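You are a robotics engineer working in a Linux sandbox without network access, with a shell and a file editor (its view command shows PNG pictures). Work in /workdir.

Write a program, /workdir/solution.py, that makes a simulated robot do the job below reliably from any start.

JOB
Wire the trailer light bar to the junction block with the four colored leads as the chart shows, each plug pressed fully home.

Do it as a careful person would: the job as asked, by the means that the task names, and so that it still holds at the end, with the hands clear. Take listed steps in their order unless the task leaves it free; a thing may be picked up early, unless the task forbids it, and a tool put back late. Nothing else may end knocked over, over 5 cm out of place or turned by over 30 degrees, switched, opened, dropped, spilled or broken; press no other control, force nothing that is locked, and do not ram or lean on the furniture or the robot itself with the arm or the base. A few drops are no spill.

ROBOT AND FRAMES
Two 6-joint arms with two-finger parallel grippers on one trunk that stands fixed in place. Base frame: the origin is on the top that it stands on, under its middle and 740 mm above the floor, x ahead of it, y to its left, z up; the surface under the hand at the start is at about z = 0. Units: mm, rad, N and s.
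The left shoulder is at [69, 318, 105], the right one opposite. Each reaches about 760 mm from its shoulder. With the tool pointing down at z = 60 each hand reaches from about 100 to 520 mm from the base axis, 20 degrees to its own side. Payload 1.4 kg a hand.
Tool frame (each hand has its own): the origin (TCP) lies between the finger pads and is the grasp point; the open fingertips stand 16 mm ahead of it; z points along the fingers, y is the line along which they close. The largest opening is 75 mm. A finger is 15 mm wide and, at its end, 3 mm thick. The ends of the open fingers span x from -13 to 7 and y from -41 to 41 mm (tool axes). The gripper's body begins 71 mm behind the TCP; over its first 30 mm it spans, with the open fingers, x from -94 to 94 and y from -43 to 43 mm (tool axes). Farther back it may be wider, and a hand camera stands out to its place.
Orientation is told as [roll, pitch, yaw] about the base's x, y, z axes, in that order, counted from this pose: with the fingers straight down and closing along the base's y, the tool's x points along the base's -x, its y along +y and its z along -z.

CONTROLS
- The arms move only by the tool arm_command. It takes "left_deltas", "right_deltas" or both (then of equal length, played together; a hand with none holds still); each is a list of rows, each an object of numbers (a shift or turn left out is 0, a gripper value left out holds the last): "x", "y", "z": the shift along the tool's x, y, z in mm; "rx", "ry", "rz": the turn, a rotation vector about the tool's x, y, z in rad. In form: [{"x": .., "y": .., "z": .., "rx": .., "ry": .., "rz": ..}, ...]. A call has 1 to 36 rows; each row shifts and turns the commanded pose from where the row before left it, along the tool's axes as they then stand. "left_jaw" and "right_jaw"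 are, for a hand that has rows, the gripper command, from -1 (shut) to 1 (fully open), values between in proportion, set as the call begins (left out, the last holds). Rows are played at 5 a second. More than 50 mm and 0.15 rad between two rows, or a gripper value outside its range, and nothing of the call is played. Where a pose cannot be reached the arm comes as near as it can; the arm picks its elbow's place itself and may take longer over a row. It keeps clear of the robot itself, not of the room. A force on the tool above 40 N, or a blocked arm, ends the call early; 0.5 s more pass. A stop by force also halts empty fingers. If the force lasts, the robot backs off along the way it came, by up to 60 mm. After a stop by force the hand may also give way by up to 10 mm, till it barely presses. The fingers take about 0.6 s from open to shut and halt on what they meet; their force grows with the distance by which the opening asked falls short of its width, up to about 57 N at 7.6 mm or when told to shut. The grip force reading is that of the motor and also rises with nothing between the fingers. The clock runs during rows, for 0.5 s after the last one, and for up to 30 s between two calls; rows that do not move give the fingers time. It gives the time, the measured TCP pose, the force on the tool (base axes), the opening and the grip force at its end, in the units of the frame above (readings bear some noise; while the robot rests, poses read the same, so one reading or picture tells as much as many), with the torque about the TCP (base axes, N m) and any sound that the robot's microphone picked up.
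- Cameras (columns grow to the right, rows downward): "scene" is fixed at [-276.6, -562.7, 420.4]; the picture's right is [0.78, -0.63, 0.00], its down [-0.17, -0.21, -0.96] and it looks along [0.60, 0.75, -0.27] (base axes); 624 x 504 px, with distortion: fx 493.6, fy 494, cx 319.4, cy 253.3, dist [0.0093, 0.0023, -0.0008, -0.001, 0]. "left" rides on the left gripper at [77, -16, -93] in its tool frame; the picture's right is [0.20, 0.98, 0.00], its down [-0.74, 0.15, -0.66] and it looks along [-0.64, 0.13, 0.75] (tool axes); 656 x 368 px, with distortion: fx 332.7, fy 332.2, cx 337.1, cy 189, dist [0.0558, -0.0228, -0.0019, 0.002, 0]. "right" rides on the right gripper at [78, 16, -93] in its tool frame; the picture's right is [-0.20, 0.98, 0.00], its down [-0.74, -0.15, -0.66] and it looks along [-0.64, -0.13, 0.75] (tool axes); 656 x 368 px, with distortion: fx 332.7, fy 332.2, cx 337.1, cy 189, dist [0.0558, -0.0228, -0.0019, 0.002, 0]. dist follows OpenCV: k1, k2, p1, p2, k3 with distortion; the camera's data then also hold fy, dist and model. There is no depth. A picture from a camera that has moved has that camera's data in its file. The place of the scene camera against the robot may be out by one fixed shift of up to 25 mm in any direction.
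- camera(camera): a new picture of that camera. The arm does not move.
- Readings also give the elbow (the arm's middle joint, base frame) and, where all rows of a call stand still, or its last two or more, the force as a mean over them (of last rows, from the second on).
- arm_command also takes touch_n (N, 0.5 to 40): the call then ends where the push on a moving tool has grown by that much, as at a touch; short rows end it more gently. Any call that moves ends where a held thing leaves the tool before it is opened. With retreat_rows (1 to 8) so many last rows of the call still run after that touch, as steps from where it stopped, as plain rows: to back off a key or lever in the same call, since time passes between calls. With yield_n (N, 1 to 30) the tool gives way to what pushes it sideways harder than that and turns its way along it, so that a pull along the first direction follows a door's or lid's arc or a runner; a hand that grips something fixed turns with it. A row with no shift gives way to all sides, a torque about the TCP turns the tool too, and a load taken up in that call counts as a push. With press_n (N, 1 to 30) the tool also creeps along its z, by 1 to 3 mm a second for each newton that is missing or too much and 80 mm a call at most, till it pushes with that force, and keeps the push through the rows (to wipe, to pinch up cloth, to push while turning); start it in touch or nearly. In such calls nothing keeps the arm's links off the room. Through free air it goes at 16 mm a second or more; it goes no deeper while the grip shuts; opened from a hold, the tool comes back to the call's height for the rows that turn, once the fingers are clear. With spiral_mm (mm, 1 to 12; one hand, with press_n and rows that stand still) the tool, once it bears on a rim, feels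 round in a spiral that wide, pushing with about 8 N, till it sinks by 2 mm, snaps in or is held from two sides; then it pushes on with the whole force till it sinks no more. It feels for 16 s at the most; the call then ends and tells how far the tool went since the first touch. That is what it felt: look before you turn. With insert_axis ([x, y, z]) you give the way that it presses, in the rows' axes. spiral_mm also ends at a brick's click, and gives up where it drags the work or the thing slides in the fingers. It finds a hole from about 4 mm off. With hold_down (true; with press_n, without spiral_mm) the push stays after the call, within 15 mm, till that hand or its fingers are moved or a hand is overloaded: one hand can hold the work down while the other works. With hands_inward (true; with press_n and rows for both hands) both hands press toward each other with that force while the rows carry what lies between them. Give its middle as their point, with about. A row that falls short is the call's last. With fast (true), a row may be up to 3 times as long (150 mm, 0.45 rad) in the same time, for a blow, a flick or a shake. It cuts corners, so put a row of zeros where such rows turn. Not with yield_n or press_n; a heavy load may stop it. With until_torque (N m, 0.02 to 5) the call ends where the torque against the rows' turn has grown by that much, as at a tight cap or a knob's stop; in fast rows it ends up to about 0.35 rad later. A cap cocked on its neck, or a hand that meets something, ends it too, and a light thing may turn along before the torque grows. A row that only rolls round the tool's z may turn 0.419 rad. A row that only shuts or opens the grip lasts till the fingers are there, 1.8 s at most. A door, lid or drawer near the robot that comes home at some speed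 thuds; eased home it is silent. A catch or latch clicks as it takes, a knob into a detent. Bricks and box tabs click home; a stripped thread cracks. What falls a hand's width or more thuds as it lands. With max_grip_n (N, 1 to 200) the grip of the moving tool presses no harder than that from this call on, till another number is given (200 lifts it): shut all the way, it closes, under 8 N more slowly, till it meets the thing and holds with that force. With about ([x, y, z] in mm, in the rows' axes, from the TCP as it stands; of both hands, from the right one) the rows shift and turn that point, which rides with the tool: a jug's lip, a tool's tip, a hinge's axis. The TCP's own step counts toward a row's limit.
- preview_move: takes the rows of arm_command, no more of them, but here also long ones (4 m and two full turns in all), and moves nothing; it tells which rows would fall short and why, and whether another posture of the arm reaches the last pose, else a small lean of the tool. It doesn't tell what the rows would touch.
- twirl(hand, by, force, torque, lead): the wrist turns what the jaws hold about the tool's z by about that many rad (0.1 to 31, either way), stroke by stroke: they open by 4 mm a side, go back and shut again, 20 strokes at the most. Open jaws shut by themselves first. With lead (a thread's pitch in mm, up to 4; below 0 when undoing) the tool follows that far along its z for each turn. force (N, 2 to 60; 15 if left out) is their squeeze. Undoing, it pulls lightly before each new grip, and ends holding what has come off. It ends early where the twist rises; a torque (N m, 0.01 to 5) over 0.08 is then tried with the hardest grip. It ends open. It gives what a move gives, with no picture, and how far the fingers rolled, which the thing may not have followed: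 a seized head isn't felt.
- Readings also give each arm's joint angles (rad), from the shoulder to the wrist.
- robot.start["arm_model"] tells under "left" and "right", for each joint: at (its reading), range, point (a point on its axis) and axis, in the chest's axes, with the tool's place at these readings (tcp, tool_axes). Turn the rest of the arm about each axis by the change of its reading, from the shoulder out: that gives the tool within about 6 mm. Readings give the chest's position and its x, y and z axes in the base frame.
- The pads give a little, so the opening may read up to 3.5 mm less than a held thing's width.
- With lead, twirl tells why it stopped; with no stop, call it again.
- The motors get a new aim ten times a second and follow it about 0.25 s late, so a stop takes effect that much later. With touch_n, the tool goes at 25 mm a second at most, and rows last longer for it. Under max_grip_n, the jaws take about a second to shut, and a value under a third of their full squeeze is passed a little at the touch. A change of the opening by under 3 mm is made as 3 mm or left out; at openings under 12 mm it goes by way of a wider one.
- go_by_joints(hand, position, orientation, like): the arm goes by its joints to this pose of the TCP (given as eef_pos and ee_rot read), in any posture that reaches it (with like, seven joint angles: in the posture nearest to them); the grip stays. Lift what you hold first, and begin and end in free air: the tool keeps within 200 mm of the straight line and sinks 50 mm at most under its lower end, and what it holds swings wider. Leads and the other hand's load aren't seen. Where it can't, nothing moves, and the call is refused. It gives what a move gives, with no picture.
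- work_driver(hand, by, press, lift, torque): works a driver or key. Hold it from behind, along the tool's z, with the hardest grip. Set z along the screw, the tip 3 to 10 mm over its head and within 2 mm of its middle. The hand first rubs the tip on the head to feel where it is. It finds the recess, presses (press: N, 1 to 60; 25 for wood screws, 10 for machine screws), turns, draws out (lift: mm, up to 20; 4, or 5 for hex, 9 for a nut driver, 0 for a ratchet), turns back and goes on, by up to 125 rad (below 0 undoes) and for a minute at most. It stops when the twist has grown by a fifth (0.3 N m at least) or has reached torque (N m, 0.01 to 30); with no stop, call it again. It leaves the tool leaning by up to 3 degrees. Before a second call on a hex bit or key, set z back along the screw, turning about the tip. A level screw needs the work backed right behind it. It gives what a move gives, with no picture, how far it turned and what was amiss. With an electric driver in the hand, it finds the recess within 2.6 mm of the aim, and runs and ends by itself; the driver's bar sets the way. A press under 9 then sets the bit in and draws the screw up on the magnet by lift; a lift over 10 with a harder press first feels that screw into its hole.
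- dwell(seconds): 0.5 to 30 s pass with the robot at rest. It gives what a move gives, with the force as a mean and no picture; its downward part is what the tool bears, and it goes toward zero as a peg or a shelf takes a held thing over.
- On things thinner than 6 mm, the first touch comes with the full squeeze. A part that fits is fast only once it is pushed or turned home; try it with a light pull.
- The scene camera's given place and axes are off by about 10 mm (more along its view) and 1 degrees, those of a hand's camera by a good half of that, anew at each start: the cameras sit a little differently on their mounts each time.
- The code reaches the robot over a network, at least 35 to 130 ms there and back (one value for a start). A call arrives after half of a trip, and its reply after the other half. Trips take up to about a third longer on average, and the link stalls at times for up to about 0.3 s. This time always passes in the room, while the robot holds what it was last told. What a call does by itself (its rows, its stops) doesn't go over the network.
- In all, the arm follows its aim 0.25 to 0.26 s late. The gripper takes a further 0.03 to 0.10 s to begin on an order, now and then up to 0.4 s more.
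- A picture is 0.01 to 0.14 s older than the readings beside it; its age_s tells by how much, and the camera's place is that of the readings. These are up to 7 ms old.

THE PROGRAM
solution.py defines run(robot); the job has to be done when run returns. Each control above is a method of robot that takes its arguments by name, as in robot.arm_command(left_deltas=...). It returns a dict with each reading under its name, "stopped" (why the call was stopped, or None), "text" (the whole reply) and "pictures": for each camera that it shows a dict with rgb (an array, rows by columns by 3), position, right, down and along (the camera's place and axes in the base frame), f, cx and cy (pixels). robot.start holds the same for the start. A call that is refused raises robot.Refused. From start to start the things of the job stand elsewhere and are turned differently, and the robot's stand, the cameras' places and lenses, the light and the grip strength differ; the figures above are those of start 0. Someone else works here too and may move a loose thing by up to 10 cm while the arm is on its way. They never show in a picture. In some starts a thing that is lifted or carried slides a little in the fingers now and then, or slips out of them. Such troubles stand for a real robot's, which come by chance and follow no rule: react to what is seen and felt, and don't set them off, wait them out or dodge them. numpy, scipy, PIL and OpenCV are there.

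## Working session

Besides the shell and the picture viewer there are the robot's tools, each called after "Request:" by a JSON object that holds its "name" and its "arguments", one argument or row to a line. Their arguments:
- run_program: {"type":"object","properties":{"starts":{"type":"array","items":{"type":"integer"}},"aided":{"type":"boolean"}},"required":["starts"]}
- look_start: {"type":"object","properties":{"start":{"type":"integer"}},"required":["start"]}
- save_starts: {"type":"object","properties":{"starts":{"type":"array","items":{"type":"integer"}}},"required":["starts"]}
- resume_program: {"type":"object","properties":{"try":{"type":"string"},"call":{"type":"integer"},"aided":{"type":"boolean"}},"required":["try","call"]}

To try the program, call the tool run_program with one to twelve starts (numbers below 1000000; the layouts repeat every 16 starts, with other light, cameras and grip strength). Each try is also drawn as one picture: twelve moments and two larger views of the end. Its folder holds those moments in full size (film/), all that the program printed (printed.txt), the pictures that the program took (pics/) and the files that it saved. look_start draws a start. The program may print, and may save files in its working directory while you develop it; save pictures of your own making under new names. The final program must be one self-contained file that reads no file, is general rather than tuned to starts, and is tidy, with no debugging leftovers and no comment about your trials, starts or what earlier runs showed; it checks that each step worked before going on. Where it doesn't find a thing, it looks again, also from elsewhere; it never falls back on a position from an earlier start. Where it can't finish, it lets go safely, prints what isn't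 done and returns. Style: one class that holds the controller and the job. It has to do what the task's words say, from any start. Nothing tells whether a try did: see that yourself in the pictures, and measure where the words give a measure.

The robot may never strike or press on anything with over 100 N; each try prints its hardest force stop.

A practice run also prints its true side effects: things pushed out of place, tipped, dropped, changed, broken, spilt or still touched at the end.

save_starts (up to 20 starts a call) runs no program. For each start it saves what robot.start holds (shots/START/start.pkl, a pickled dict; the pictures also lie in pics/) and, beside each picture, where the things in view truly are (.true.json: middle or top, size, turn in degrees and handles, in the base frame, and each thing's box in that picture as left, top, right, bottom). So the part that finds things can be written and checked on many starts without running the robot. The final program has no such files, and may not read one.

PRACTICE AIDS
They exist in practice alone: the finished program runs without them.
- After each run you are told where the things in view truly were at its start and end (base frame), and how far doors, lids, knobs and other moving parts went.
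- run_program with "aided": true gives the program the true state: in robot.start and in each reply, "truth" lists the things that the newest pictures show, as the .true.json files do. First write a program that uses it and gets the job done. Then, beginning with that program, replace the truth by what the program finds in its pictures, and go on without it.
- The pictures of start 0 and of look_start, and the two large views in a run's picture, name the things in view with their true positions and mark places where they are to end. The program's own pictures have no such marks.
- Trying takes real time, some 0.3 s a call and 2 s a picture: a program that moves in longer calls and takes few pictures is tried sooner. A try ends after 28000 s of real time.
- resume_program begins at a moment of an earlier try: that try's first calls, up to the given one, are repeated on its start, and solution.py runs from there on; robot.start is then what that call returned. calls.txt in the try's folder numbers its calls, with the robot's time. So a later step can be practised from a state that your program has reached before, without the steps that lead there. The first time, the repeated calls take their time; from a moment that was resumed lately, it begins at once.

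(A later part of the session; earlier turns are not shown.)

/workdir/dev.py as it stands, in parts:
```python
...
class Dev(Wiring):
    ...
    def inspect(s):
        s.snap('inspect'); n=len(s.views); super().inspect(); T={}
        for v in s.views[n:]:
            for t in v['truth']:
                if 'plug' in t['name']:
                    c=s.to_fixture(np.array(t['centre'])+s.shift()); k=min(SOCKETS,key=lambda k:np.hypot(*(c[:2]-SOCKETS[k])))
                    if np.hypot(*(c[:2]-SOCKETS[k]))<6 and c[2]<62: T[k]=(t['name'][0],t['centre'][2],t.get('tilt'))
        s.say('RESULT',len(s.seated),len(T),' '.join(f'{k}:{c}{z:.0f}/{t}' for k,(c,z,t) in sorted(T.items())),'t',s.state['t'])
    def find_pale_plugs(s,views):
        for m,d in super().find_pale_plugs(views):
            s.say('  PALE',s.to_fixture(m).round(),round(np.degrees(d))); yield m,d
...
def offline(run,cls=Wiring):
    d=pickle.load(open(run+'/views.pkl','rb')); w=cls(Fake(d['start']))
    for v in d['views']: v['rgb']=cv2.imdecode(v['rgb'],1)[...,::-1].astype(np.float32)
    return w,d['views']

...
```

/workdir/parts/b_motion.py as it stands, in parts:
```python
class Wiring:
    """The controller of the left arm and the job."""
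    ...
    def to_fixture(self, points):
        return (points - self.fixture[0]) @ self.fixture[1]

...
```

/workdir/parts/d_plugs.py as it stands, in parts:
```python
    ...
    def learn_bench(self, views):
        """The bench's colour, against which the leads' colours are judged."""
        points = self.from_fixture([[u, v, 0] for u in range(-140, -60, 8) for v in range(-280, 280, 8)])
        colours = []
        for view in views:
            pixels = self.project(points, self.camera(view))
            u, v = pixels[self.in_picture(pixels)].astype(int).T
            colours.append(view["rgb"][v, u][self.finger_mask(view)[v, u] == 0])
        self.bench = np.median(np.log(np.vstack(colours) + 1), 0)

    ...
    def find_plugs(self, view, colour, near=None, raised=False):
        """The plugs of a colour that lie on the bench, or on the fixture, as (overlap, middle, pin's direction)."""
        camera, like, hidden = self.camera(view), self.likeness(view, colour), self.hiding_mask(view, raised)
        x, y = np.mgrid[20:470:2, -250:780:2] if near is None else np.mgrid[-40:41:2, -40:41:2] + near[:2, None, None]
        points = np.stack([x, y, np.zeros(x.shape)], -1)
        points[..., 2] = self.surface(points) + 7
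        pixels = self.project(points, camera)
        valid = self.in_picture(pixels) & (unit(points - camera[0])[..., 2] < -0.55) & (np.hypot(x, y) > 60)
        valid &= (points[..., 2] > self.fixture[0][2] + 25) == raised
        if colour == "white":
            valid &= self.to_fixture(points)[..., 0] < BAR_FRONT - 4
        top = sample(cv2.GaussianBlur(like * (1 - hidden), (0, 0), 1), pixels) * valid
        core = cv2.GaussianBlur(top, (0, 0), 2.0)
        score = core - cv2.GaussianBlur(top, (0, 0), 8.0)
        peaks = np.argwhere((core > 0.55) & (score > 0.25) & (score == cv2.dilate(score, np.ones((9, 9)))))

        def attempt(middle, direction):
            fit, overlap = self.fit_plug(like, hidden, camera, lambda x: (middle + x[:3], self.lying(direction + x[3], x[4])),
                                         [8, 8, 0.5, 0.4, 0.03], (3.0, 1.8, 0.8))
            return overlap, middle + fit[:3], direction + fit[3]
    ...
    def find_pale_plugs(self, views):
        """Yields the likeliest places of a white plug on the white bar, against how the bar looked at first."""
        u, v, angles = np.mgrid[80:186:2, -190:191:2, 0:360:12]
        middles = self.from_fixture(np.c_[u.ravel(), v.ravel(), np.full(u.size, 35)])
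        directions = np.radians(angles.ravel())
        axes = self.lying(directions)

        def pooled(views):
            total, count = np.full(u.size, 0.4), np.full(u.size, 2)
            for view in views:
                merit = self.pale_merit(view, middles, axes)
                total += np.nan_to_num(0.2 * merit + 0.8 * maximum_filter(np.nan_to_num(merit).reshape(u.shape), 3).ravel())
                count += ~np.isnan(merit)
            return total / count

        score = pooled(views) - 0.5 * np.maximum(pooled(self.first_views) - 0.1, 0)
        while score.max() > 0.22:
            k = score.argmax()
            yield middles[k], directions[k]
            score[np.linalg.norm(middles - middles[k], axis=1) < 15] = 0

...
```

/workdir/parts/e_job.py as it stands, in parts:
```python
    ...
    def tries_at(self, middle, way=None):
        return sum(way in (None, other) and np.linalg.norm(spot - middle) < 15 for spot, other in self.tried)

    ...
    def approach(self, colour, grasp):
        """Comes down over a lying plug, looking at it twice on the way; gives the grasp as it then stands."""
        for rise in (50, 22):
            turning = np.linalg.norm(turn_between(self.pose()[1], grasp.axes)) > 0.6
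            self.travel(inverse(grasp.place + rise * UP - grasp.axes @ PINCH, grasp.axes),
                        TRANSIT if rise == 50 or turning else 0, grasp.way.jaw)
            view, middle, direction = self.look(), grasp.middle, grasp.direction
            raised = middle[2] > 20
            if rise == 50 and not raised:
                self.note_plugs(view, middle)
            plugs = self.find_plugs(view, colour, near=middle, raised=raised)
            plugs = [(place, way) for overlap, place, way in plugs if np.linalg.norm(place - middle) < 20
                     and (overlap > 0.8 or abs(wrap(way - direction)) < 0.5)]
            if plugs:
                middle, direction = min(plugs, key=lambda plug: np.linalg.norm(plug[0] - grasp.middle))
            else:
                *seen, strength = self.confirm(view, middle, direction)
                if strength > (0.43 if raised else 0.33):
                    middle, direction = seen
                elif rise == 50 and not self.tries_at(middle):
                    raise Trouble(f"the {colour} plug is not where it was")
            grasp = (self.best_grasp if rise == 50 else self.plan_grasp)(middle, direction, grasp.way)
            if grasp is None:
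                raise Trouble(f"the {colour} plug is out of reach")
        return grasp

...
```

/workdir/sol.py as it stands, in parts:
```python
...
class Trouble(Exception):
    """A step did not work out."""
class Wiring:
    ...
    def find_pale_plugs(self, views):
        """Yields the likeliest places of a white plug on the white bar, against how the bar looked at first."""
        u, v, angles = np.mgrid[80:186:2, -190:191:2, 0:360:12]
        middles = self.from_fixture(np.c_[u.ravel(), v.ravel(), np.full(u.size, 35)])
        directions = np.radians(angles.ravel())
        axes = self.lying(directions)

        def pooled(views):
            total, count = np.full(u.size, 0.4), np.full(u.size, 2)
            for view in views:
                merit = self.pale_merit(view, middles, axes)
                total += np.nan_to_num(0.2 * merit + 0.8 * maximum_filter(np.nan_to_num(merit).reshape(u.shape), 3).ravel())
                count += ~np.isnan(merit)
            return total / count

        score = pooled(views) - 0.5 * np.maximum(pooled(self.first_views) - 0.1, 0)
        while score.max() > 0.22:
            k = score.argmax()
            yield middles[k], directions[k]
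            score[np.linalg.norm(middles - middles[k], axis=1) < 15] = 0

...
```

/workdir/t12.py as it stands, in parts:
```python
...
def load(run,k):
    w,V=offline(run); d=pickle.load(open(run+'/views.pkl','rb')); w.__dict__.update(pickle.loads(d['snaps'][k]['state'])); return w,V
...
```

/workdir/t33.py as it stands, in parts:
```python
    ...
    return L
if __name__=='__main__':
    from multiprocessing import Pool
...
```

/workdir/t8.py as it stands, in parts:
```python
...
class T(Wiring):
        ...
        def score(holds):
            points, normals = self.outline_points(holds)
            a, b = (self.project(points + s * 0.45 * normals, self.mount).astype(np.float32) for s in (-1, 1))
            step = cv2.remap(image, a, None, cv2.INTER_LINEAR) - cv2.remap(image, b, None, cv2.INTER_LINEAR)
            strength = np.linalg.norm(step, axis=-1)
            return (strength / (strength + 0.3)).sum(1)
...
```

Request:
{"name": "run_program", "arguments": {
  "starts": [32,33,34,35,36,37],
  "aided": true
}}

```text
start 32: the program ran to its end; ended at 825 s after 381 calls; force stops 2, the hardest at 40 N; side effects: bar lead white b is still touched; bar lead white is still touched; picture: runs/052_start32/film.png
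truly, at the start (base frame, mm): white lamp lead middle [232.0, 11.0, 3.0]; white bullet plug middle [145.0, 112.0, 7.0], turned -167.0 degrees; white bullet plug middle [181.0, 134.0, 7.0], turned 55.0 degrees; brown lamp lead middle [98.0, 521.0, 3.0]; brown bullet plug middle [123.0, 390.0, 7.0], turned 171.0 degrees; brown bullet plug middle [162.0, 405.0, 7.0], turned 62.0 degrees; yellow lamp lead middle [272.0, 593.0, 3.0]; yellow bullet plug middle [257.0, 461.0, 7.0], turned 129.0 degrees; yellow bullet plug middle [298.0, 463.0, 7.0], turned 156.0 degrees; green lamp lead middle [304.0, 3.0, 6.0]
truly, at the end (base frame, mm): white lamp lead middle [333.0, 203.0, 36.0]; white bullet plug middle [416.0, 220.0, 54.0], turned -49.0 degrees; white bullet plug middle [199.0, 130.0, 10.0], turned 86.0 degrees; brown lamp lead middle [98.0, 521.0, 3.0]; brown bullet plug middle [123.0, 390.0, 7.0], turned 171.0 degrees; brown bullet plug middle [162.0, 405.0, 7.0], turned 62.0 degrees; yellow lamp lead middle [271.0, 596.0, 3.0]; yellow bullet plug middle [257.0, 461.0, 7.0], turned 97.0 degrees; yellow bullet plug middle [299.0, 470.0, 7.0], turned 178.0 degrees; green lamp lead middle [299.0, 11.0, 5.0]; green bullet plug middle [241.0, 133.0, 7.0], turned -169.0 degrees; green bullet plug middle [282.0, 138.0, 7.0], turned 50.0 degrees; light bar chart middle [587.0, 366.0, 133.0], turned -90.0 degrees

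start 33: the program ran to its end; ended at 427 s after 196 calls; force stops 0; side effects: none; picture: runs/052_start33/film.png
truly, at the start (base frame, mm): white lamp lead middle [191.0, -41.0, 4.0]; white bullet plug middle [145.0, 84.0, 7.0], turned 14.0 degrees; white bullet plug middle [187.0, 91.0, 7.0], turned 18.0 degrees; brown lamp lead middle [132.0, 559.0, 3.0]; brown bullet plug middle [186.0, 438.0, 7.0], turned -176.0 degrees; brown bullet plug middle [221.0, 461.0, 7.0], turned 75.0 degrees; yellow lamp lead middle [287.0, 560.0, 3.0]; yellow bullet plug middle [264.0, 429.0, 7.0], turned 126.0 degrees; yellow bullet plug middle [306.0, 429.0, 7.0], turned 152.0 degrees; green lamp lead middle [258.0, -29.0, 3.0]; green bullet plug middle [270.0, 103.0, 7.0], turned 140.0 degrees; green bullet plug middle [311.0, 92.0, 7.0], turned -7.0 degrees
truly, at the end (base frame, mm): white lamp lead middle [377.0, 160.0, 58.0]; white bullet plug middle [416.0, 220.0, 54.0], turned -55.0 degrees; white bullet plug middle [324.0, 252.0, 15.0], turned -53.0 degrees; brown bullet plug middle [186.0, 438.0, 7.0], turned -176.0 degrees; brown bullet plug middle [221.0, 461.0, 7.0], turned 75.0 degrees; yellow lamp lead middle [287.0, 560.0, 3.0]; yellow bullet plug middle [306.0, 429.0, 7.0], turned 152.0 degrees; green lamp lead middle [258.0, -29.0, 3.0]; green bullet plug middle [270.0, 103.0, 7.0], turned 117.0 degrees; green bullet plug middle [311.0, 92.0, 7.0], turned -7.0 degrees

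start 34: the program ran to its end; ended at 602 s after 292 calls; force stops 0; side effects: bar lead white b is still touched; picture: runs/052_start34/film.png
truly, at the start (base frame, mm): white lamp lead middle [119.0, -33.0, 3.0]; white bullet plug middle [174.0, 88.0, 7.0], turned 128.0 degrees; white bullet plug middle [209.0, 65.0, 7.0], turned -3.0 degrees; brown lamp lead middle [144.0, 520.0, 3.0]; yellow lamp lead middle [307.0, 572.0, 3.0]; yellow bullet plug middle [275.0, 446.0, 7.0], turned 90.0 degrees; yellow bullet plug middle [316.0, 438.0, 7.0], turned 94.0 degrees; green lamp lead middle [305.0, -40.0, 3.0]; green bullet plug middle [261.0, 85.0, 7.0], turned 172.0 degrees; green bullet plug middle [302.0, 93.0, 7.0], turned 42.0 degrees
truly, at the end (base frame, mm): white lamp lead middle [365.0, 176.0, 38.0]; white bullet plug middle [416.0, 220.0, 54.0], turned -54.0 degrees; white bullet plug middle [173.0, 154.0, 9.0], turned -122.0 degrees; brown lamp lead middle [144.0, 520.0, 3.0]; brown bullet plug middle [172.0, 390.0, 7.0], turned 172.0 degrees; yellow lamp lead middle [307.0, 572.0, 3.0]; yellow bullet plug middle [273.0, 448.0, 7.0], turned 3.0 degrees; green lamp lead middle [306.0, -41.0, 3.0]; green bullet plug middle [261.0, 84.0, 7.0], turned -157.0 degrees; green bullet plug middle [297.0, 89.0, 7.0], turned -116.0 degrees; light bar chart middle [577.0, 272.0, 133.0], turned -91.0 degrees

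start 35: the program ran to its end; ended at 768 s after 326 calls; force stops 0; side effects: bar lead white is still touched; picture: runs/052_start35/film.png
truly, at the start (base frame, mm): white lamp lead middle [221.0, -33.0, 3.0]; white bullet plug middle [147.0, 77.0, 7.0], turned 98.0 degrees; white bullet plug middle [184.0, 94.0, 7.0], turned -19.0 degrees; brown lamp lead middle [198.0, 581.0, 3.0]; brown bullet plug middle [125.0, 471.0, 7.0], turned 127.0 degrees; brown bullet plug middle [163.0, 453.0, 7.0], turned 18.0 degrees; yellow lamp lead middle [300.0, 572.0, 3.0]; yellow bullet plug middle [263.0, 445.0, 7.0], turned 120.0 degrees; yellow bullet plug middle [305.0, 439.0, 7.0], turned 146.0 degrees; green lamp lead middle [306.0, -49.0, 15.0]; green bullet plug middle [286.0, 78.0, 7.0], turned -170.0 degrees; green bullet plug middle [314.0, 82.0, 7.0], turned 178.0 degrees; light bar chart middle [583.0, 305.0, 133.0], turned -96.0 degrees
truly, at the end (base frame, mm): white lamp lead middle [388.0, 134.0, 42.0]; white bullet plug middle [416.0, 220.0, 54.0], turned -56.0 degrees; white bullet plug middle [209.0, 130.0, 7.0], turned 166.0 degrees; brown lamp lead middle [198.0, 581.0, 3.0]; brown bullet plug middle [125.0, 471.0, 7.0], turned 127.0 degrees; brown bullet plug middle [163.0, 453.0, 7.0], turned 18.0 degrees; yellow lamp lead middle [300.0, 572.0, 3.0]; yellow bullet plug middle [263.0, 445.0, 7.0], turned 120.0 degrees; yellow bullet plug middle [305.0, 439.0, 7.0], turned 146.0 degrees; green bullet plug middle [315.0, 82.0, 7.0], turned 178.0 degrees; light bar chart middle [583.0, 305.0, 133.0], turned -96.0 degrees

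start 36: the program ran to its end; ended at 708 s after 333 calls; force stops 1, the hardest at 40 N; side effects: none; picture: runs/052_start36/film.png
truly, at the start (base frame, mm): white lamp lead middle [166.0, 38.0, 3.0]; white bullet plug middle [141.0, 168.0, 7.0], turned 164.0 degrees; white bullet plug middle [183.0, 169.0, 7.0], turned 33.0 degrees; brown lamp lead middle [249.0, 545.0, 3.0]; brown bullet plug middle [173.0, 441.0, 7.0], turned 173.0 degrees; brown bullet plug middle [207.0, 416.0, 7.0], turned 135.0 degrees; yellow lamp lead middle [309.0, 556.0, 4.0]; yellow bullet plug middle [292.0, 423.0, 7.0], turned -1.0 degrees; yellow bullet plug middle [335.0, 427.0, 7.0], turned 5.0 degrees; green lamp lead middle [313.0, -14.0, 3.0]; green bullet plug middle [290.0, 113.0, 7.0], turned 121.0 degrees; green bullet plug middle [332.0, 119.0, 7.0], turned 70.0 degrees
truly, at the end (base frame, mm): white lamp lead middle [388.0, 138.0, 50.0]; white bullet plug middle [236.0, 97.0, 11.0], turned 40.0 degrees; brown bullet plug middle [173.0, 441.0, 7.0], turned 173.0 degrees; brown bullet plug middle [207.0, 416.0, 7.0], turned 135.0 degrees; yellow lamp lead middle [309.0, 556.0, 4.0]; yellow bullet plug middle [292.0, 423.0, 7.0], turned -1.0 degrees; yellow bullet plug middle [335.0, 427.0, 7.0], turned 5.0 degrees; green lamp lead middle [317.0, -14.0, 3.0]; green bullet plug middle [310.0, 112.0, 8.0], turned 94.0 degrees; green bullet plug middle [332.0, 119.0, 7.0], turned 63.0 degrees; light bar chart middle [573.0, 323.0, 133.0], turned -92.0 degrees

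start 37: the program ran to its end; ended at 1023 s after 425 calls; force stops 0; side effects: none; picture: runs/052_start37/film.png
truly, at the start (base frame, mm): white lamp lead middle [120.0, 7.0, 3.0]; white bullet plug middle [157.0, 134.0, 7.0], turned 24.0 degrees; brown lamp lead middle [96.0, 572.0, 3.0]; brown bullet plug middle [99.0, 439.0, 7.0], turned 161.0 degrees; brown bullet plug middle [141.0, 447.0, 7.0], turned 53.0 degrees; yellow lamp lead middle [300.0, 553.0, 3.0]; yellow bullet plug middle [276.0, 423.0, 7.0], turned 125.0 degrees; yellow bullet plug middle [318.0, 422.0, 7.0], turned 152.0 degrees; green lamp lead middle [265.0, -27.0, 3.0]; green bullet plug middle [284.0, 104.0, 7.0], turned 144.0 degrees; green bullet plug middle [324.0, 91.0, 7.0], turned 13.0 degrees; light bar chart middle [583.0, 257.0, 133.0], turned -94.0 degrees
truly, at the end (base frame, mm): white lamp lead middle [442.0, 129.0, 60.0]; white bullet plug middle [416.0, 220.0, 54.0], turned -55.0 degrees; white bullet plug middle [360.0, 202.0, 36.0], turned -178.0 degrees; brown lamp lead middle [96.0, 572.0, 3.0]; brown bullet plug middle [99.0, 439.0, 7.0], turned 161.0 degrees; brown bullet plug middle [141.0, 447.0, 7.0], turned 53.0 degrees; yellow lamp lead middle [300.0, 553.0, 3.0]; yellow bullet plug middle [276.0, 423.0, 7.0], turned 125.0 degrees; yellow bullet plug middle [318.0, 422.0, 7.0], turned 152.0 degrees; green lamp lead middle [265.0, -27.0, 3.0]; green bullet plug middle [284.0, 104.0, 7.0], turned 83.0 degrees; green bullet plug middle [324.0, 91.0, 7.0], turned 34.0 degrees; light bar chart middle [583.0, 257.0, 133.0], turned -94.0 degrees
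```

```bash
cd /workdir && for s in 32 33 34 35 36 37; do echo == $s; grep -E "PALE|TRUTH|^PICK|TROUBLE|^DONE|GRASP|confirm|stopped|Error|LAID" runs/052_start$s/log.txt | sed -E 's/ +/ /g; s/cost [0-9.-]+//; s/angle.*//; s/tilt.*//; s/confirm [0-9]+ \[[^]]*\] \[[^]]*\]/c/; s/^ \..*stopped.*/STOP/' | tr '\n' ' ' | sed 's/DONE /DONE\n/g' | cut -c1-900; echo; done
```

```text
== 32
PICK white [-115. -163. 7.] 121   GRASP q 0   DONE
white GROUND az 130 t 99.6 TRUTH [[-70.0, -126.0, 9.0]] PICK white [ -72. -127. 7.] 146   GRASP q 0   DONE
 PALE [132. -10. 35.] 192 TRUTH [[129.0, -9.0, 37.0]] PICK white [132. -10. 35.] 192    c 0.39 TROUBLE the white plug is not where it was  c 0.43  PALE [130. -10. 35.] 12 TRUTH [[129.0, -9.0, 37.0]] PICK white [130. -10. 35.] 12    c 0.44  c 0.42 GRASP q 2   STOP LAID white [ 40. 140. 9.] 100 TRUTH [[62.0, 145.0, 9.0]] PICK white [ 65. 148. 7.] 89   GRASP q 0   DONE
TRUTH [[66.0, -126.0, 10.0]] PICK white [ 67. -131. 7.] 84   GRASP q 0   STOP TROUBLE the white plug does not sit well in the fingers LAID white [ 40. -200. 9.] 80 TRUTH [[34.0, -199.0, 9.0]] PICK white [ 32. -203. 7.] 99   GRASP q 0   DONE
 PALE [114. 30. 35.] 240 TRUTH [[112.0, 27.0, 37.0]] PICK white [114. 30. 35.] 240    c 0.56  c 0.52 GRASP q 0   DONE
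 PALE [116. -26. 35.] 276 TRUTH [[114.0, -22.0, 42.0]] PICK white [116. -26. 35.] 276    c 0.56  c 0.55 GRASP q 0   DONE
LAID white [ -60. -140. 9.] 160 

== 33
PICK white [-112. -191. 7.] 101   GRASP q 0   DONE
white GROUND az 125 t 92.1 TRUTH [[-66.0, -131.0, 7.0]] PICK white [ -62. -134. 7.] 177   GRASP q 0   DONE
TRUTH [[65.0, -18.0, 15.0]] PICK white [ 65. -18. 7.] 197    c 0.38 TROUBLE the white plug is out of reach TRUTH [[65.0, -18.0, 15.0]] PICK white [ 67. -19. 7.] 195    c 0.46 TROUBLE the white plug is out of reach TRUTH [[65.0, -18.0, 15.0]] PICK white [ 66. -19. 7.] 189    c 0.45 TROUBLE the white plug is out of reach TRUTH [[65.0, -18.0, 15.0]] PICK white [ 65. -18. 7.] 176    c 0.41 TROUBLE the white plug is out of reach TRUTH [[65.0, -18.0, 15.0]] PICK white [ 67. -19. 7.] 194    c 0.45 TROUBLE the white plug is out of reach  c 0.32  PALE [104. -0. 35.] 252 TRUTH [[65.0, -18.0, 15.0]] PICK white [104. -0. 35.] 252    c 0.45  c 0.46 GRASP q 0   TROUBLE the white plug was missed TRUTH [[65.0, -18.0, 15.0]] PICK white [81. 16. 7.] 107    c 0.26 TROUBLE the white plug is not where it was TRUTH [[65.0, -18.0, 15.0]] PICK white [-224. -257. 8.] 297    c 0.35  c 0.13 GRASP q 4   TROUBLE the

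== 34
PICK white [ -85. -184. 7.] 56   GRASP q 0   DONE
white GROUND az 125 t 89.2 TRUTH [[-19.0, -131.0, 8.0]] PICK white [ -17. -133. 7.] 173   GRASP q 0   DONE
TRUTH [[43.0, -109.0, 13.0]] PICK white [ 46. -111. 7.] 146   GRASP q 0   DONE
 PALE [114. 36. 35.] 156 TRUTH [[111.0, 39.0, 39.0]] PICK white [114. 36. 35.] 156    c 0.43  c 0.46 GRASP q 0   TROUBLE the hand did not get down to the white plug TRUTH [[111.0, 39.0, 37.0]] PICK white [-234. -312. 7.] 61    c 0.16 TROUBLE the white plug is not where it was  PALE [116. 36. 35.] 156 TRUTH [[111.0, 39.0, 37.0]] PICK white [116. 36. 35.] 156    c 0.55  c 0.49 GRASP q 0   DONE
TROUBLE no clear way for the arm LAID white [ 40. 240. 9.] 100 TRUTH [[42.0, 201.0, 9.0]] PICK white [ 44. 204. 7.] 106    c 0.4  c 0.44 GRASP q 1   LAID white [ 20. 240. 9.] 120 TRUTH [[39.0, 223.0, 8.0]] PICK white [ 41. 226. 7.] 102   GRASP q 0   DONE
TRUTH [[50.0, -158.0, 11.0]] PICK white [ 54. -162. 7.] 129   GRASP q 1   LAID white [ -60. -140. 9.] 140 TRUTH [[-54.0, -143.0, 9.0]] PICK white [ -52. -144. 7.] 143   GRASP q 0   TROUBLE the white plug does not sit well in the fingers LAID white [-100. -120. 9.] 160 

== 35
PICK white [-115. -198. 7.] 115   GRASP q 0   DONE
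white GROUND az 125 t 94.8 TRUTH [[-74.0, -133.0, 9.0]] PICK white [ -75. -135. 7.] 175   GRASP q 0   DONE
 PALE [ 96. -18. 35.] 132 TRUTH [[93.0, -15.0, 35.0]] PICK white [ 96. -18. 35.] 132    c 0.54  c 0.56 GRASP q 0   DONE
 PALE [98. 8. 35.] 0 TRUTH [[98.0, 10.0, 36.0]] PICK white [98. 8. 35.] 0    c 0.54  c 0.48 GRASP q 2   LAID white [ 20. -160. 9.] 220 TRUTH [[19.0, -151.0, 9.0]] PICK white [ 20. -156. 7.] 125   GRASP q 0   DONE
 PALE [ 102. -106. 35.] 276 TRUTH [[100.0, -103.0, 37.0]] PICK white [ 102. -106. 35.] 276    c 0.52  c 0.52 GRASP q 0   DONE
 PALE [104. -36. 35.] 120 TRUTH [[103.0, -33.0, 37.0]] PICK white [104. -36. 35.] 120    c 0.57  c 0.49 GRASP q 0   DONE
LAID white [ -60. -140. 9.] 180 

== 36
PICK white [-116. -103. 7.] 273   GRASP q 0   DONE
white GROUND az 130 t 96.0 TRUTH [[-58.0, -110.0, 7.0]] PICK white [ -59. -111. 7.] 169   GRASP q 0   DONE
 c 0.49 TRUTH [[94.0, -131.0, 35.0]] PICK white [-5. 86. 47.] 358    c 0.38 TROUBLE the white plug is not where it was  PALE [ 96. -134. 35.] 96 TRUTH [[94.0, -131.0, 35.0]] PICK white [ 96. -134. 35.] 96    c 0.53  c 0.58 GRASP q 0   DONE
TRUTH [[61.0, -53.0, 13.0]] PICK white [ 61. -55. 7.] 228   GRASP q 2   STOP LAID white [ -20. -160. 9.] 220 TRUTH [[13.0, -143.0, 11.0]] PICK white [ 14. -147. 7.] 230   GRASP q 3   LAID white [ 0. -200. 9.] 240 TRUTH [[14.0, -176.0, 11.0]] PICK white [ 13. -178. 7.] 249    c 0.56 GRASP q 3   LAID white [ -20. -220. 9.] 220 TRUTH [[24.0, -191.0, 13.0]] PICK white [ 23. -194. 7.] 243   GRASP q 0   DONE
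 PALE [116. 2. 35.] 144 TRUTH [[112.0, 4.0, 40.0]] PICK white [116. 2. 35.] 144    c 0.56  c 0.51 GRASP q 0   DONE
TROUBLE the arm was stopped on its way LAID white [ 0. -160. 9.] 220 TRUTH [[7.0, -158.0, 12.0]] PICK white [ 7. -159. 7.] 225   GRASP q 0   DONE
LAID white [ -40. -180. 9.] 200 

== 37
PICK white [-143. -133. 7.] 83   GRASP q 0   DONE
white GROUND az 125 t 94.1 TRUTH [[-65.0, -131.0, 7.0]] PICK white [ -64. -132. 7.] 177   GRASP q 0   DONE
 c 0.46  c 0.49  c 0.43 TRUTH [[94.0, -24.0, 35.0]] PICK white [-21. -78. 47.] 271    c 0.44  c 0.41 GRASP q 0   TROUBLE the white plug was missed  PALE [ 96. -26. 35.] 132 TRUTH [[94.0, -24.0, 35.0]] PICK white [ 96. -26. 35.] 132    c 0.58  c 0.56 GRASP q 0   DONE
 PALE [102. 8. 35.] 24 TRUTH [[102.0, 8.0, 35.0]] PICK white [102. 8. 35.] 24    c 0.52  c 0.48 GRASP q 0   DONE
 c 0.44 TRUTH [[107.0, -31.0, 35.0]] PICK white [-33. -82. 46.] 150    c 0.35 TROUBLE the white plug is not where it was  c 0.31  c 0.35  c 0.54  c 0.46 TRUTH [[107.0, -31.0, 35.0]] PICK white [-30. -16. 47.] 68    c 0.41 TROUBLE the white plug is not where it was  c 0.35  c 0.5 TRUTH [[107.0, -31.0, 35.0]] PICK white [-29. -60. 47.] 64    c 0.32 TROUBLE the white plug is not where it was  c 0.4  c 0.32  c 0.36  PALE [106. -30. 35.] 228 TRUTH [[107.0, -31.0, 35.0]] PICK white [106. -30. 35.] 228    c 0.55  c 0.6 GRASP q 0   DONE
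 c 0.51 TRUTH [[101.0, -68.0, 36.0]] PICK white [ 6. 48. 47.] 89    c 0.47  c 0.44 GRASP q 0   TROUBLE the white plug was missed 
```

```bash
cd /workdir && for s in 32 36; do echo == $s; grep -B5 -A2 "stopped" runs/052_start$s/log.txt | cut -c1-290; done; echo; grep -n -m1 -B16 "TROUBLE the white plug is out of reach" runs/052_start33/log.txt | cut -c1-220
```

```text
== 32
   . 1 grip<close_on t 371.7 p [375.7 256.7  49.3] lag [-1.  3.  3. -1.  1. -0.] F [-1.3, 0.2, -0.3] o 15.6 11.0 
   . 1 grip<close_on t 372.9 p [375.3 257.9  49.4] lag [-0.  4.  3. -3. -4.  2.] F [0.1, 0.1, 1.7] o 25.5 0.1 
   . 6 close_on<close_on t 374.7 p [376.3 255.   54.8] lag [ 1.  9. 12. -5. -7.  1.] F [0.5, 0.1, 1.0] o 25.5 0.1 
   . 1 grip<close_on t 377.1 p [376.1 255.2  53.5] lag [ 1.  5. 11. -5. -7.  1.] F [0.8, 0.0, 2.5] o 16.3 13.0 
   . 4 push<close_on t 378.5 p [375.4 255.5  51.1] lag [-2. 56. 58. 10. -1. -3.] F [0.3, -1.0, 14.2] o 16.3 12.6 
   . 1 grip<close_on t 379.5 p [375.4 255.5  49.3] lag [0. 0. 0. 0. 0. 0.] F [-0.1, 0.5, 4.0] o 15.6 1.9 ['stopped in row 2 (left hand): the force on the tool passed its limit at 40 N (the readings are from after the stop); the commanded pose is now the measured one']
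   . 1 unload<close_on t 380.3 p [375.3 255.5  49.5] lag [ 0.  0.  0. -1.  0.  1.] F [0.4, -0.2, 0.8] o 15.6 2.1 
   . 1 grip<close_on t 381.8 p [375.3 254.9  49.3] lag [-2. -0.  1. -1. -0. -1.] F [-0.3, -0.5, 0.7] o 15.2 11.0 
--
   . 2 unload<close_on t 479.6 p [314.6 128.9  21.6] lag [-2.  3.  2. -3. -6. -1.] F [1.1, -0.5, 2.3] o 15.0 6.1 
   . 1 grip<close_on t 481.0 p [314.7 128.9  21.6] lag [-1.  3.  2. -3. -6. -0.] F [1.0, -0.4, 1.3] o 14.5 10.3 
   . 1 grip<close_on t 482.3 p [313.2 129.3  21.8] lag [-3.  4.  2. -9. -4. -2.] F [1.6, -1.0, 0.9] o 24.6 0.0 
   . 6 close_on<close_on t 484.2 p [315.  130.   27.5] lag [-6. 11.  2. -3.  4. -2.] F [-0.8, 0.7, 0.5] o 24.6 0.0 
   . 1 grip<close_on t 486.6 p [315.8 130.9  26.6] lag [-5.  8.  2. -1. -2. -2.] F [-0.1, 0.5, 1.2] o 16.3 14.6 
   . 5 push<close_on t 488.5 p [315.9 129.5  21.3] lag [0. 0. 0. 0. 0. 0.] F [-0.2, 0.0, 1.0] o 15.0 7.2 ['stopped in row 5 (left hand): the force on the tool passed its limit at 40 N (the readings are from after the stop); the commanded pose is now the measured one']
   . 1 grip<close_on t 490.5 p [316.4 130.   21.3] lag [ 3.  0. -0.  0.  1.  1.] F [-0.3, -0.6, 2.1] o 15.0 5.9 
   . 1 unload<close_on t 491.8 p [315.9 129.2  21.3] lag [-3. -0.  0. -0. -0. -1.] F [0.2, -0.6, 2.0] o 15.0 5.5 
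== 36
   . 1 unload<close_on t 408.9 p [321.  215.9  19.9] lag [-2.  2.  3. -2. -0. -2.] F [0.9, 0.6, 2.5] o 15.6 5.3 
   . 1 grip<close_on t 410.4 p [321.  215.9  19.9] lag [-2.  3.  2. -1. -0. -2.] F [0.2, 0.8, 0.3] o 15.4 10.5 
   . 1 grip<close_on t 411.4 p [322.9 214.5  20.3] lag [-4.  2.  4.  5.  2. -2.] F [0.7, 0.2, 1.3] o 25.4 0.1 
   . 6 close_on<close_on t 413.2 p [321.2 217.7  25.6] lag [-4.  5. 11. -7.  8. -7.] F [-0.9, -0.7, 0.8] o 25.4 0.1 
   . 1 grip<close_on t 415.8 p [321.5 217.7  25.1] lag [-3.  4.  9. -4.  8. -5.] F [0.9, -0.6, 3.7] o 15.6 13.9 
   . 4 push<close_on t 417.5 p [321.3 216.8  20. ] lag [0. 0. 0. 0. 0. 0.] F [-0.1, -0.4, 2.3] o 13.6 15.1 ['stopped in row 4 (left hand): the force on the tool passed its limit at 40 N (the readings are from after the stop); the commanded pose is now the measured one']
   . 1 grip<close_on t 419.5 p [321.4 216.2  20. ] lag [-2.  1. -1.  2.  0. -0.] F [1.1, -0.1, 1.3] o 13.8 5.9 
   . 1 unload<close_on t 420.9 p [321.5 217.4  20. ] lag [ 4. -1.  1. -2. -1.  1.] F [-1.0, 0.6, 0.1] o 13.8 5.9 
--
DONE
   . 5 travel<bench t 658.0 p [386.  253.2 165.6] lag [ -3.  14. -13.   9.  -1.   8.] F [-3.6, 0.0, -2.4] o 13.4 16.0 
   . 5 travel<bench t 659.6 p [388.7 226.3 162.4] lag [ -3. -18.  11.  -9.  -6.  11.] F [3.7, -1.5, 2.0] o 13.4 15.7 
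   . 4 travel<bench t 661.2 p [365.5 207.6 165.8] lag [-4.  5. -2.  4. -5. 11.] F [-0.6, -0.5, -0.8] o 13.4 15.6 
   . 4 travel<bench t 662.8 p [392.1 201.  104.9] lag [0. 0. 0. 0. 0. 0.] F [-2.5, 0.5, 2.6] o 13.4 14.9 ['left hand out of reach, approached as far as the arm can: row 5 (row 5: joint 4 at its end (1 is at the shoulder); short by 4.0 mm and 0.07 rad)']
TROUBLE the arm was stopped on its way
SNAP 14 call 303 lay_down ['white']
   . 4 travel<carry t 665.2 p [348.3 168.2  92.4] lag [  4. -10.   4.  -5.   4.   5.] F [2.9, -0.9, 0.5] o 13.4 15.7 

93-   . 4 travel<bench t 122.9 p [389.6 236.7 165.5] lag [ -2. -12.  14. -11.  -7.  11.] F [2.8, 0.1, 0.2] o 13.4 14.7 
94-   . 4 travel<bench t 124.3 p [396.5 249.1  86.1] lag [-3.  3. 13. -7. -8.  4.] F [0.0, -0.3, 2.2] o 13.4 14.9 
95-   . 5 bench<run t 125.8 p [393.8 246.4  47.3] lag [ 2. 10.  7. -8. -1. -4.] F [0.2, -1.6, 1.7] o 13.4 15.3 
96-   . 1 unload<let_go t 126.6 p [393.6 246.4  46.7] lag [-0. -1. -2.  2. -0. -0.] F [-1.6, -0.1, 0.5] o 13.4 15.2 
97-   . 1 grip<let_go t 127.8 p [393.4 246.4  46.6] lag [-0. -1. -2.  1. -0.  0.] F [0.1, 0.1, -0.2] o 25.5 0.1 
98-SNAP 4 call 72 connect ['white', '1']
99-   . 13 travel<view_of t 131.1 p [252.6 421.8 170.6] lag [ -9.  -5.  -4.  25.  -7. -26.] F [1.7, 1.0, 0.5] o 25.5 0.1 
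100-  LOOK 17 view_of
101-   . 8 travel<view_of t 134.5 p [272.3 183.6 161.3] lag [ 11. -15.   9. -10.  -3.  34.] F [1.2, 1.5, 1.2] o 25.5 0.0 
102-  LOOK 18 view_of
103-TRUTH [[65.0, -18.0, 15.0]]
104-PICK white [ 65. -18.   7.] 197 cost 5.81 angle 116 lean 7
105-   . 23 travel<approach t 145.9 p [345.6 258.8  75.1] lag [ 3. 11.  6. -2.  6. -2.] F [-0.4, 0.4, 1.5] o 40.3 0.1 
106-  LOOK 19 approach
107-  find 19 white  [] truth [([157, -50, 54], 0), ([65, -18, 15], 59)]
108-  confirm 19 [349. 253.   8.] [356. 249.   8.] 0.38
109:TROUBLE the white plug is out of reach
```

```bash
cd /workdir && cat > t34.py <<'EOF'
from dev import *
import re,inspect,sol
src=inspect.getsource(Wiring.find_pale_plugs).replace('yield middles[k], directions[k]','yield middles[k], score[k]')
import textwrap; ns={}; exec(textwrap.dedent(src),sol.__dict__,ns)
def one(s):
    run=f'runs/052_start{s}'; w,V=offline(run); d=pickle.load(open(run+'/views.pkl','rb')); out=[]
    L=open(run+'/log.txt').read().split('\n'); snap=0; ids=[]; done=set()
    for l in L:
        if l.startswith('SNAP'): snap=int(l.split()[1]); ids=[]
        if l.startswith('  LOOK') and 'view_of' in l: ids.append(int(l.split()[1]))
        if l.startswith('TRUTH') and len(ids)>=12 and len(out)<3:
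            w.__dict__.update(pickle.loads(d['snaps'][snap]['state'])); w.first_views=V[:7]
            g=ns['find_pale_plugs'](w,[V[i] for i in ids]); r=[x for x,_ in zip(g,range(3))]
            out.append(f"{s} {len(ids)} {l} "+' '.join(f"{w.to_fixture(m)[:2].round()} {sc:.2f}" for m,sc in r))
    return out
if __name__=='__main__':
    from multiprocessing import Pool
    for L in Pool(2).map(one,(32,33,34,35,36,37),1): print('\n'.join(L))
EOF
OMP_NUM_THREADS=1 timeout 570 python t34.py 2>&1 | cut -c1-200
```

```text
32 16 TRUTH [[129.0, -9.0, 37.0]] [132. -10.] 0.26 [ 110. -100.] 0.24 [ 150. -188.] 0.23
32 16 TRUTH [[129.0, -9.0, 37.0]] [130. -10.] 0.26 [ 146. -188.] 0.25 [140. 180.] 0.23
32 16 TRUTH [[112.0, 27.0, 37.0]] [114.  30.] 0.29 [ 110. -100.] 0.24 [ 146. -186.] 0.24
33 16 TRUTH [[65.0, -18.0, 15.0]] [104.  -0.] 0.24 [136. 122.] 0.23 [138.  74.] 0.23
34 16 TRUTH [[111.0, 39.0, 39.0]] [114.  36.] 0.28 [140.  72.] 0.23 [ 112. -102.] 0.23
34 16 TRUTH [[111.0, 39.0, 37.0]] [116.  36.] 0.32 [112.  -6.] 0.24 [142.  72.] 0.23
35 16 TRUTH [[93.0, -15.0, 35.0]] [ 96. -18.] 0.31 [134. 128.] 0.27 [148. 184.] 0.25
35 16 TRUTH [[98.0, 10.0, 36.0]] [98.  8.] 0.27 [ 148. -188.] 0.26 [ 132. -188.] 0.23
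35 16 TRUTH [[100.0, -103.0, 37.0]] [ 102. -106.] 0.33 [136. 126.] 0.22
36 16 TRUTH [[94.0, -131.0, 35.0]] [  96. -134.] 0.31 [162.  28.] 0.27 [116. 104.] 0.23
36 16 TRUTH [[94.0, -131.0, 35.0]] [  96. -134.] 0.30 [ 148. -188.] 0.23 [ 146. -122.] 0.22
36 16 TRUTH [[112.0, 4.0, 40.0]] [116.   2.] 0.31 [162.  28.] 0.25 [158. -10.] 0.23
37 16 TRUTH [[94.0, -24.0, 35.0]] [ 96. -24.] 0.39 [152. 184.] 0.25 [134. 128.] 0.25
37 16 TRUTH [[94.0, -24.0, 35.0]] [ 96. -26.] 0.37 [ 160. -186.] 0.27 [ 144. -186.] 0.23
37 16 TRUTH [[102.0, 8.0, 35.0]] [102.   8.] 0.33 [118. 100.] 0.25 [ 148. -188.] 0.24
```

```bash
cd /workdir && python - <<'EOF'
p='parts/e_job.py'; s=open(p).read()
pale='''        if colour == "white":
            yield from ([plug] for plug in self.find_pale_plugs(views) if self.tries_at(plug[0]) < 2)
'''
s=s.replace(pale,'')
s=s.replace('''        for view in views:
            plugs = [plug[1:] for plug in self.find_plugs(view, colour, raised=True)''',pale+'''        for view in views:
            plugs = [plug[1:] for plug in self.find_plugs(view, colour, raised=True)''')
s=s.replace('''            grasp = (self.best_grasp if rise == 50 else self.plan_grasp)(middle, direction, grasp.way)
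            if grasp is None:
                raise Trouble(f"the {colour} plug is out of reach")
''','''            renewed = (self.best_grasp if rise == 50 else self.plan_grasp)(middle, direction, grasp.way)
            if renewed is None and not self.tries_at(grasp.middle):
                raise Trouble(f"the {colour} plug is out of reach")
            grasp = renewed or grasp
''')
open(p,'w').write(s)
p='parts/d_plugs.py'; s=open(p).read()
s=s.replace("while score.max() > 0.22:","while score.max() > 0.25:"); open(p,'w').write(s)
EOF
sh build.sh; cp stub.py solution.py; python -c "import solution"
```

```text
(no output)
```

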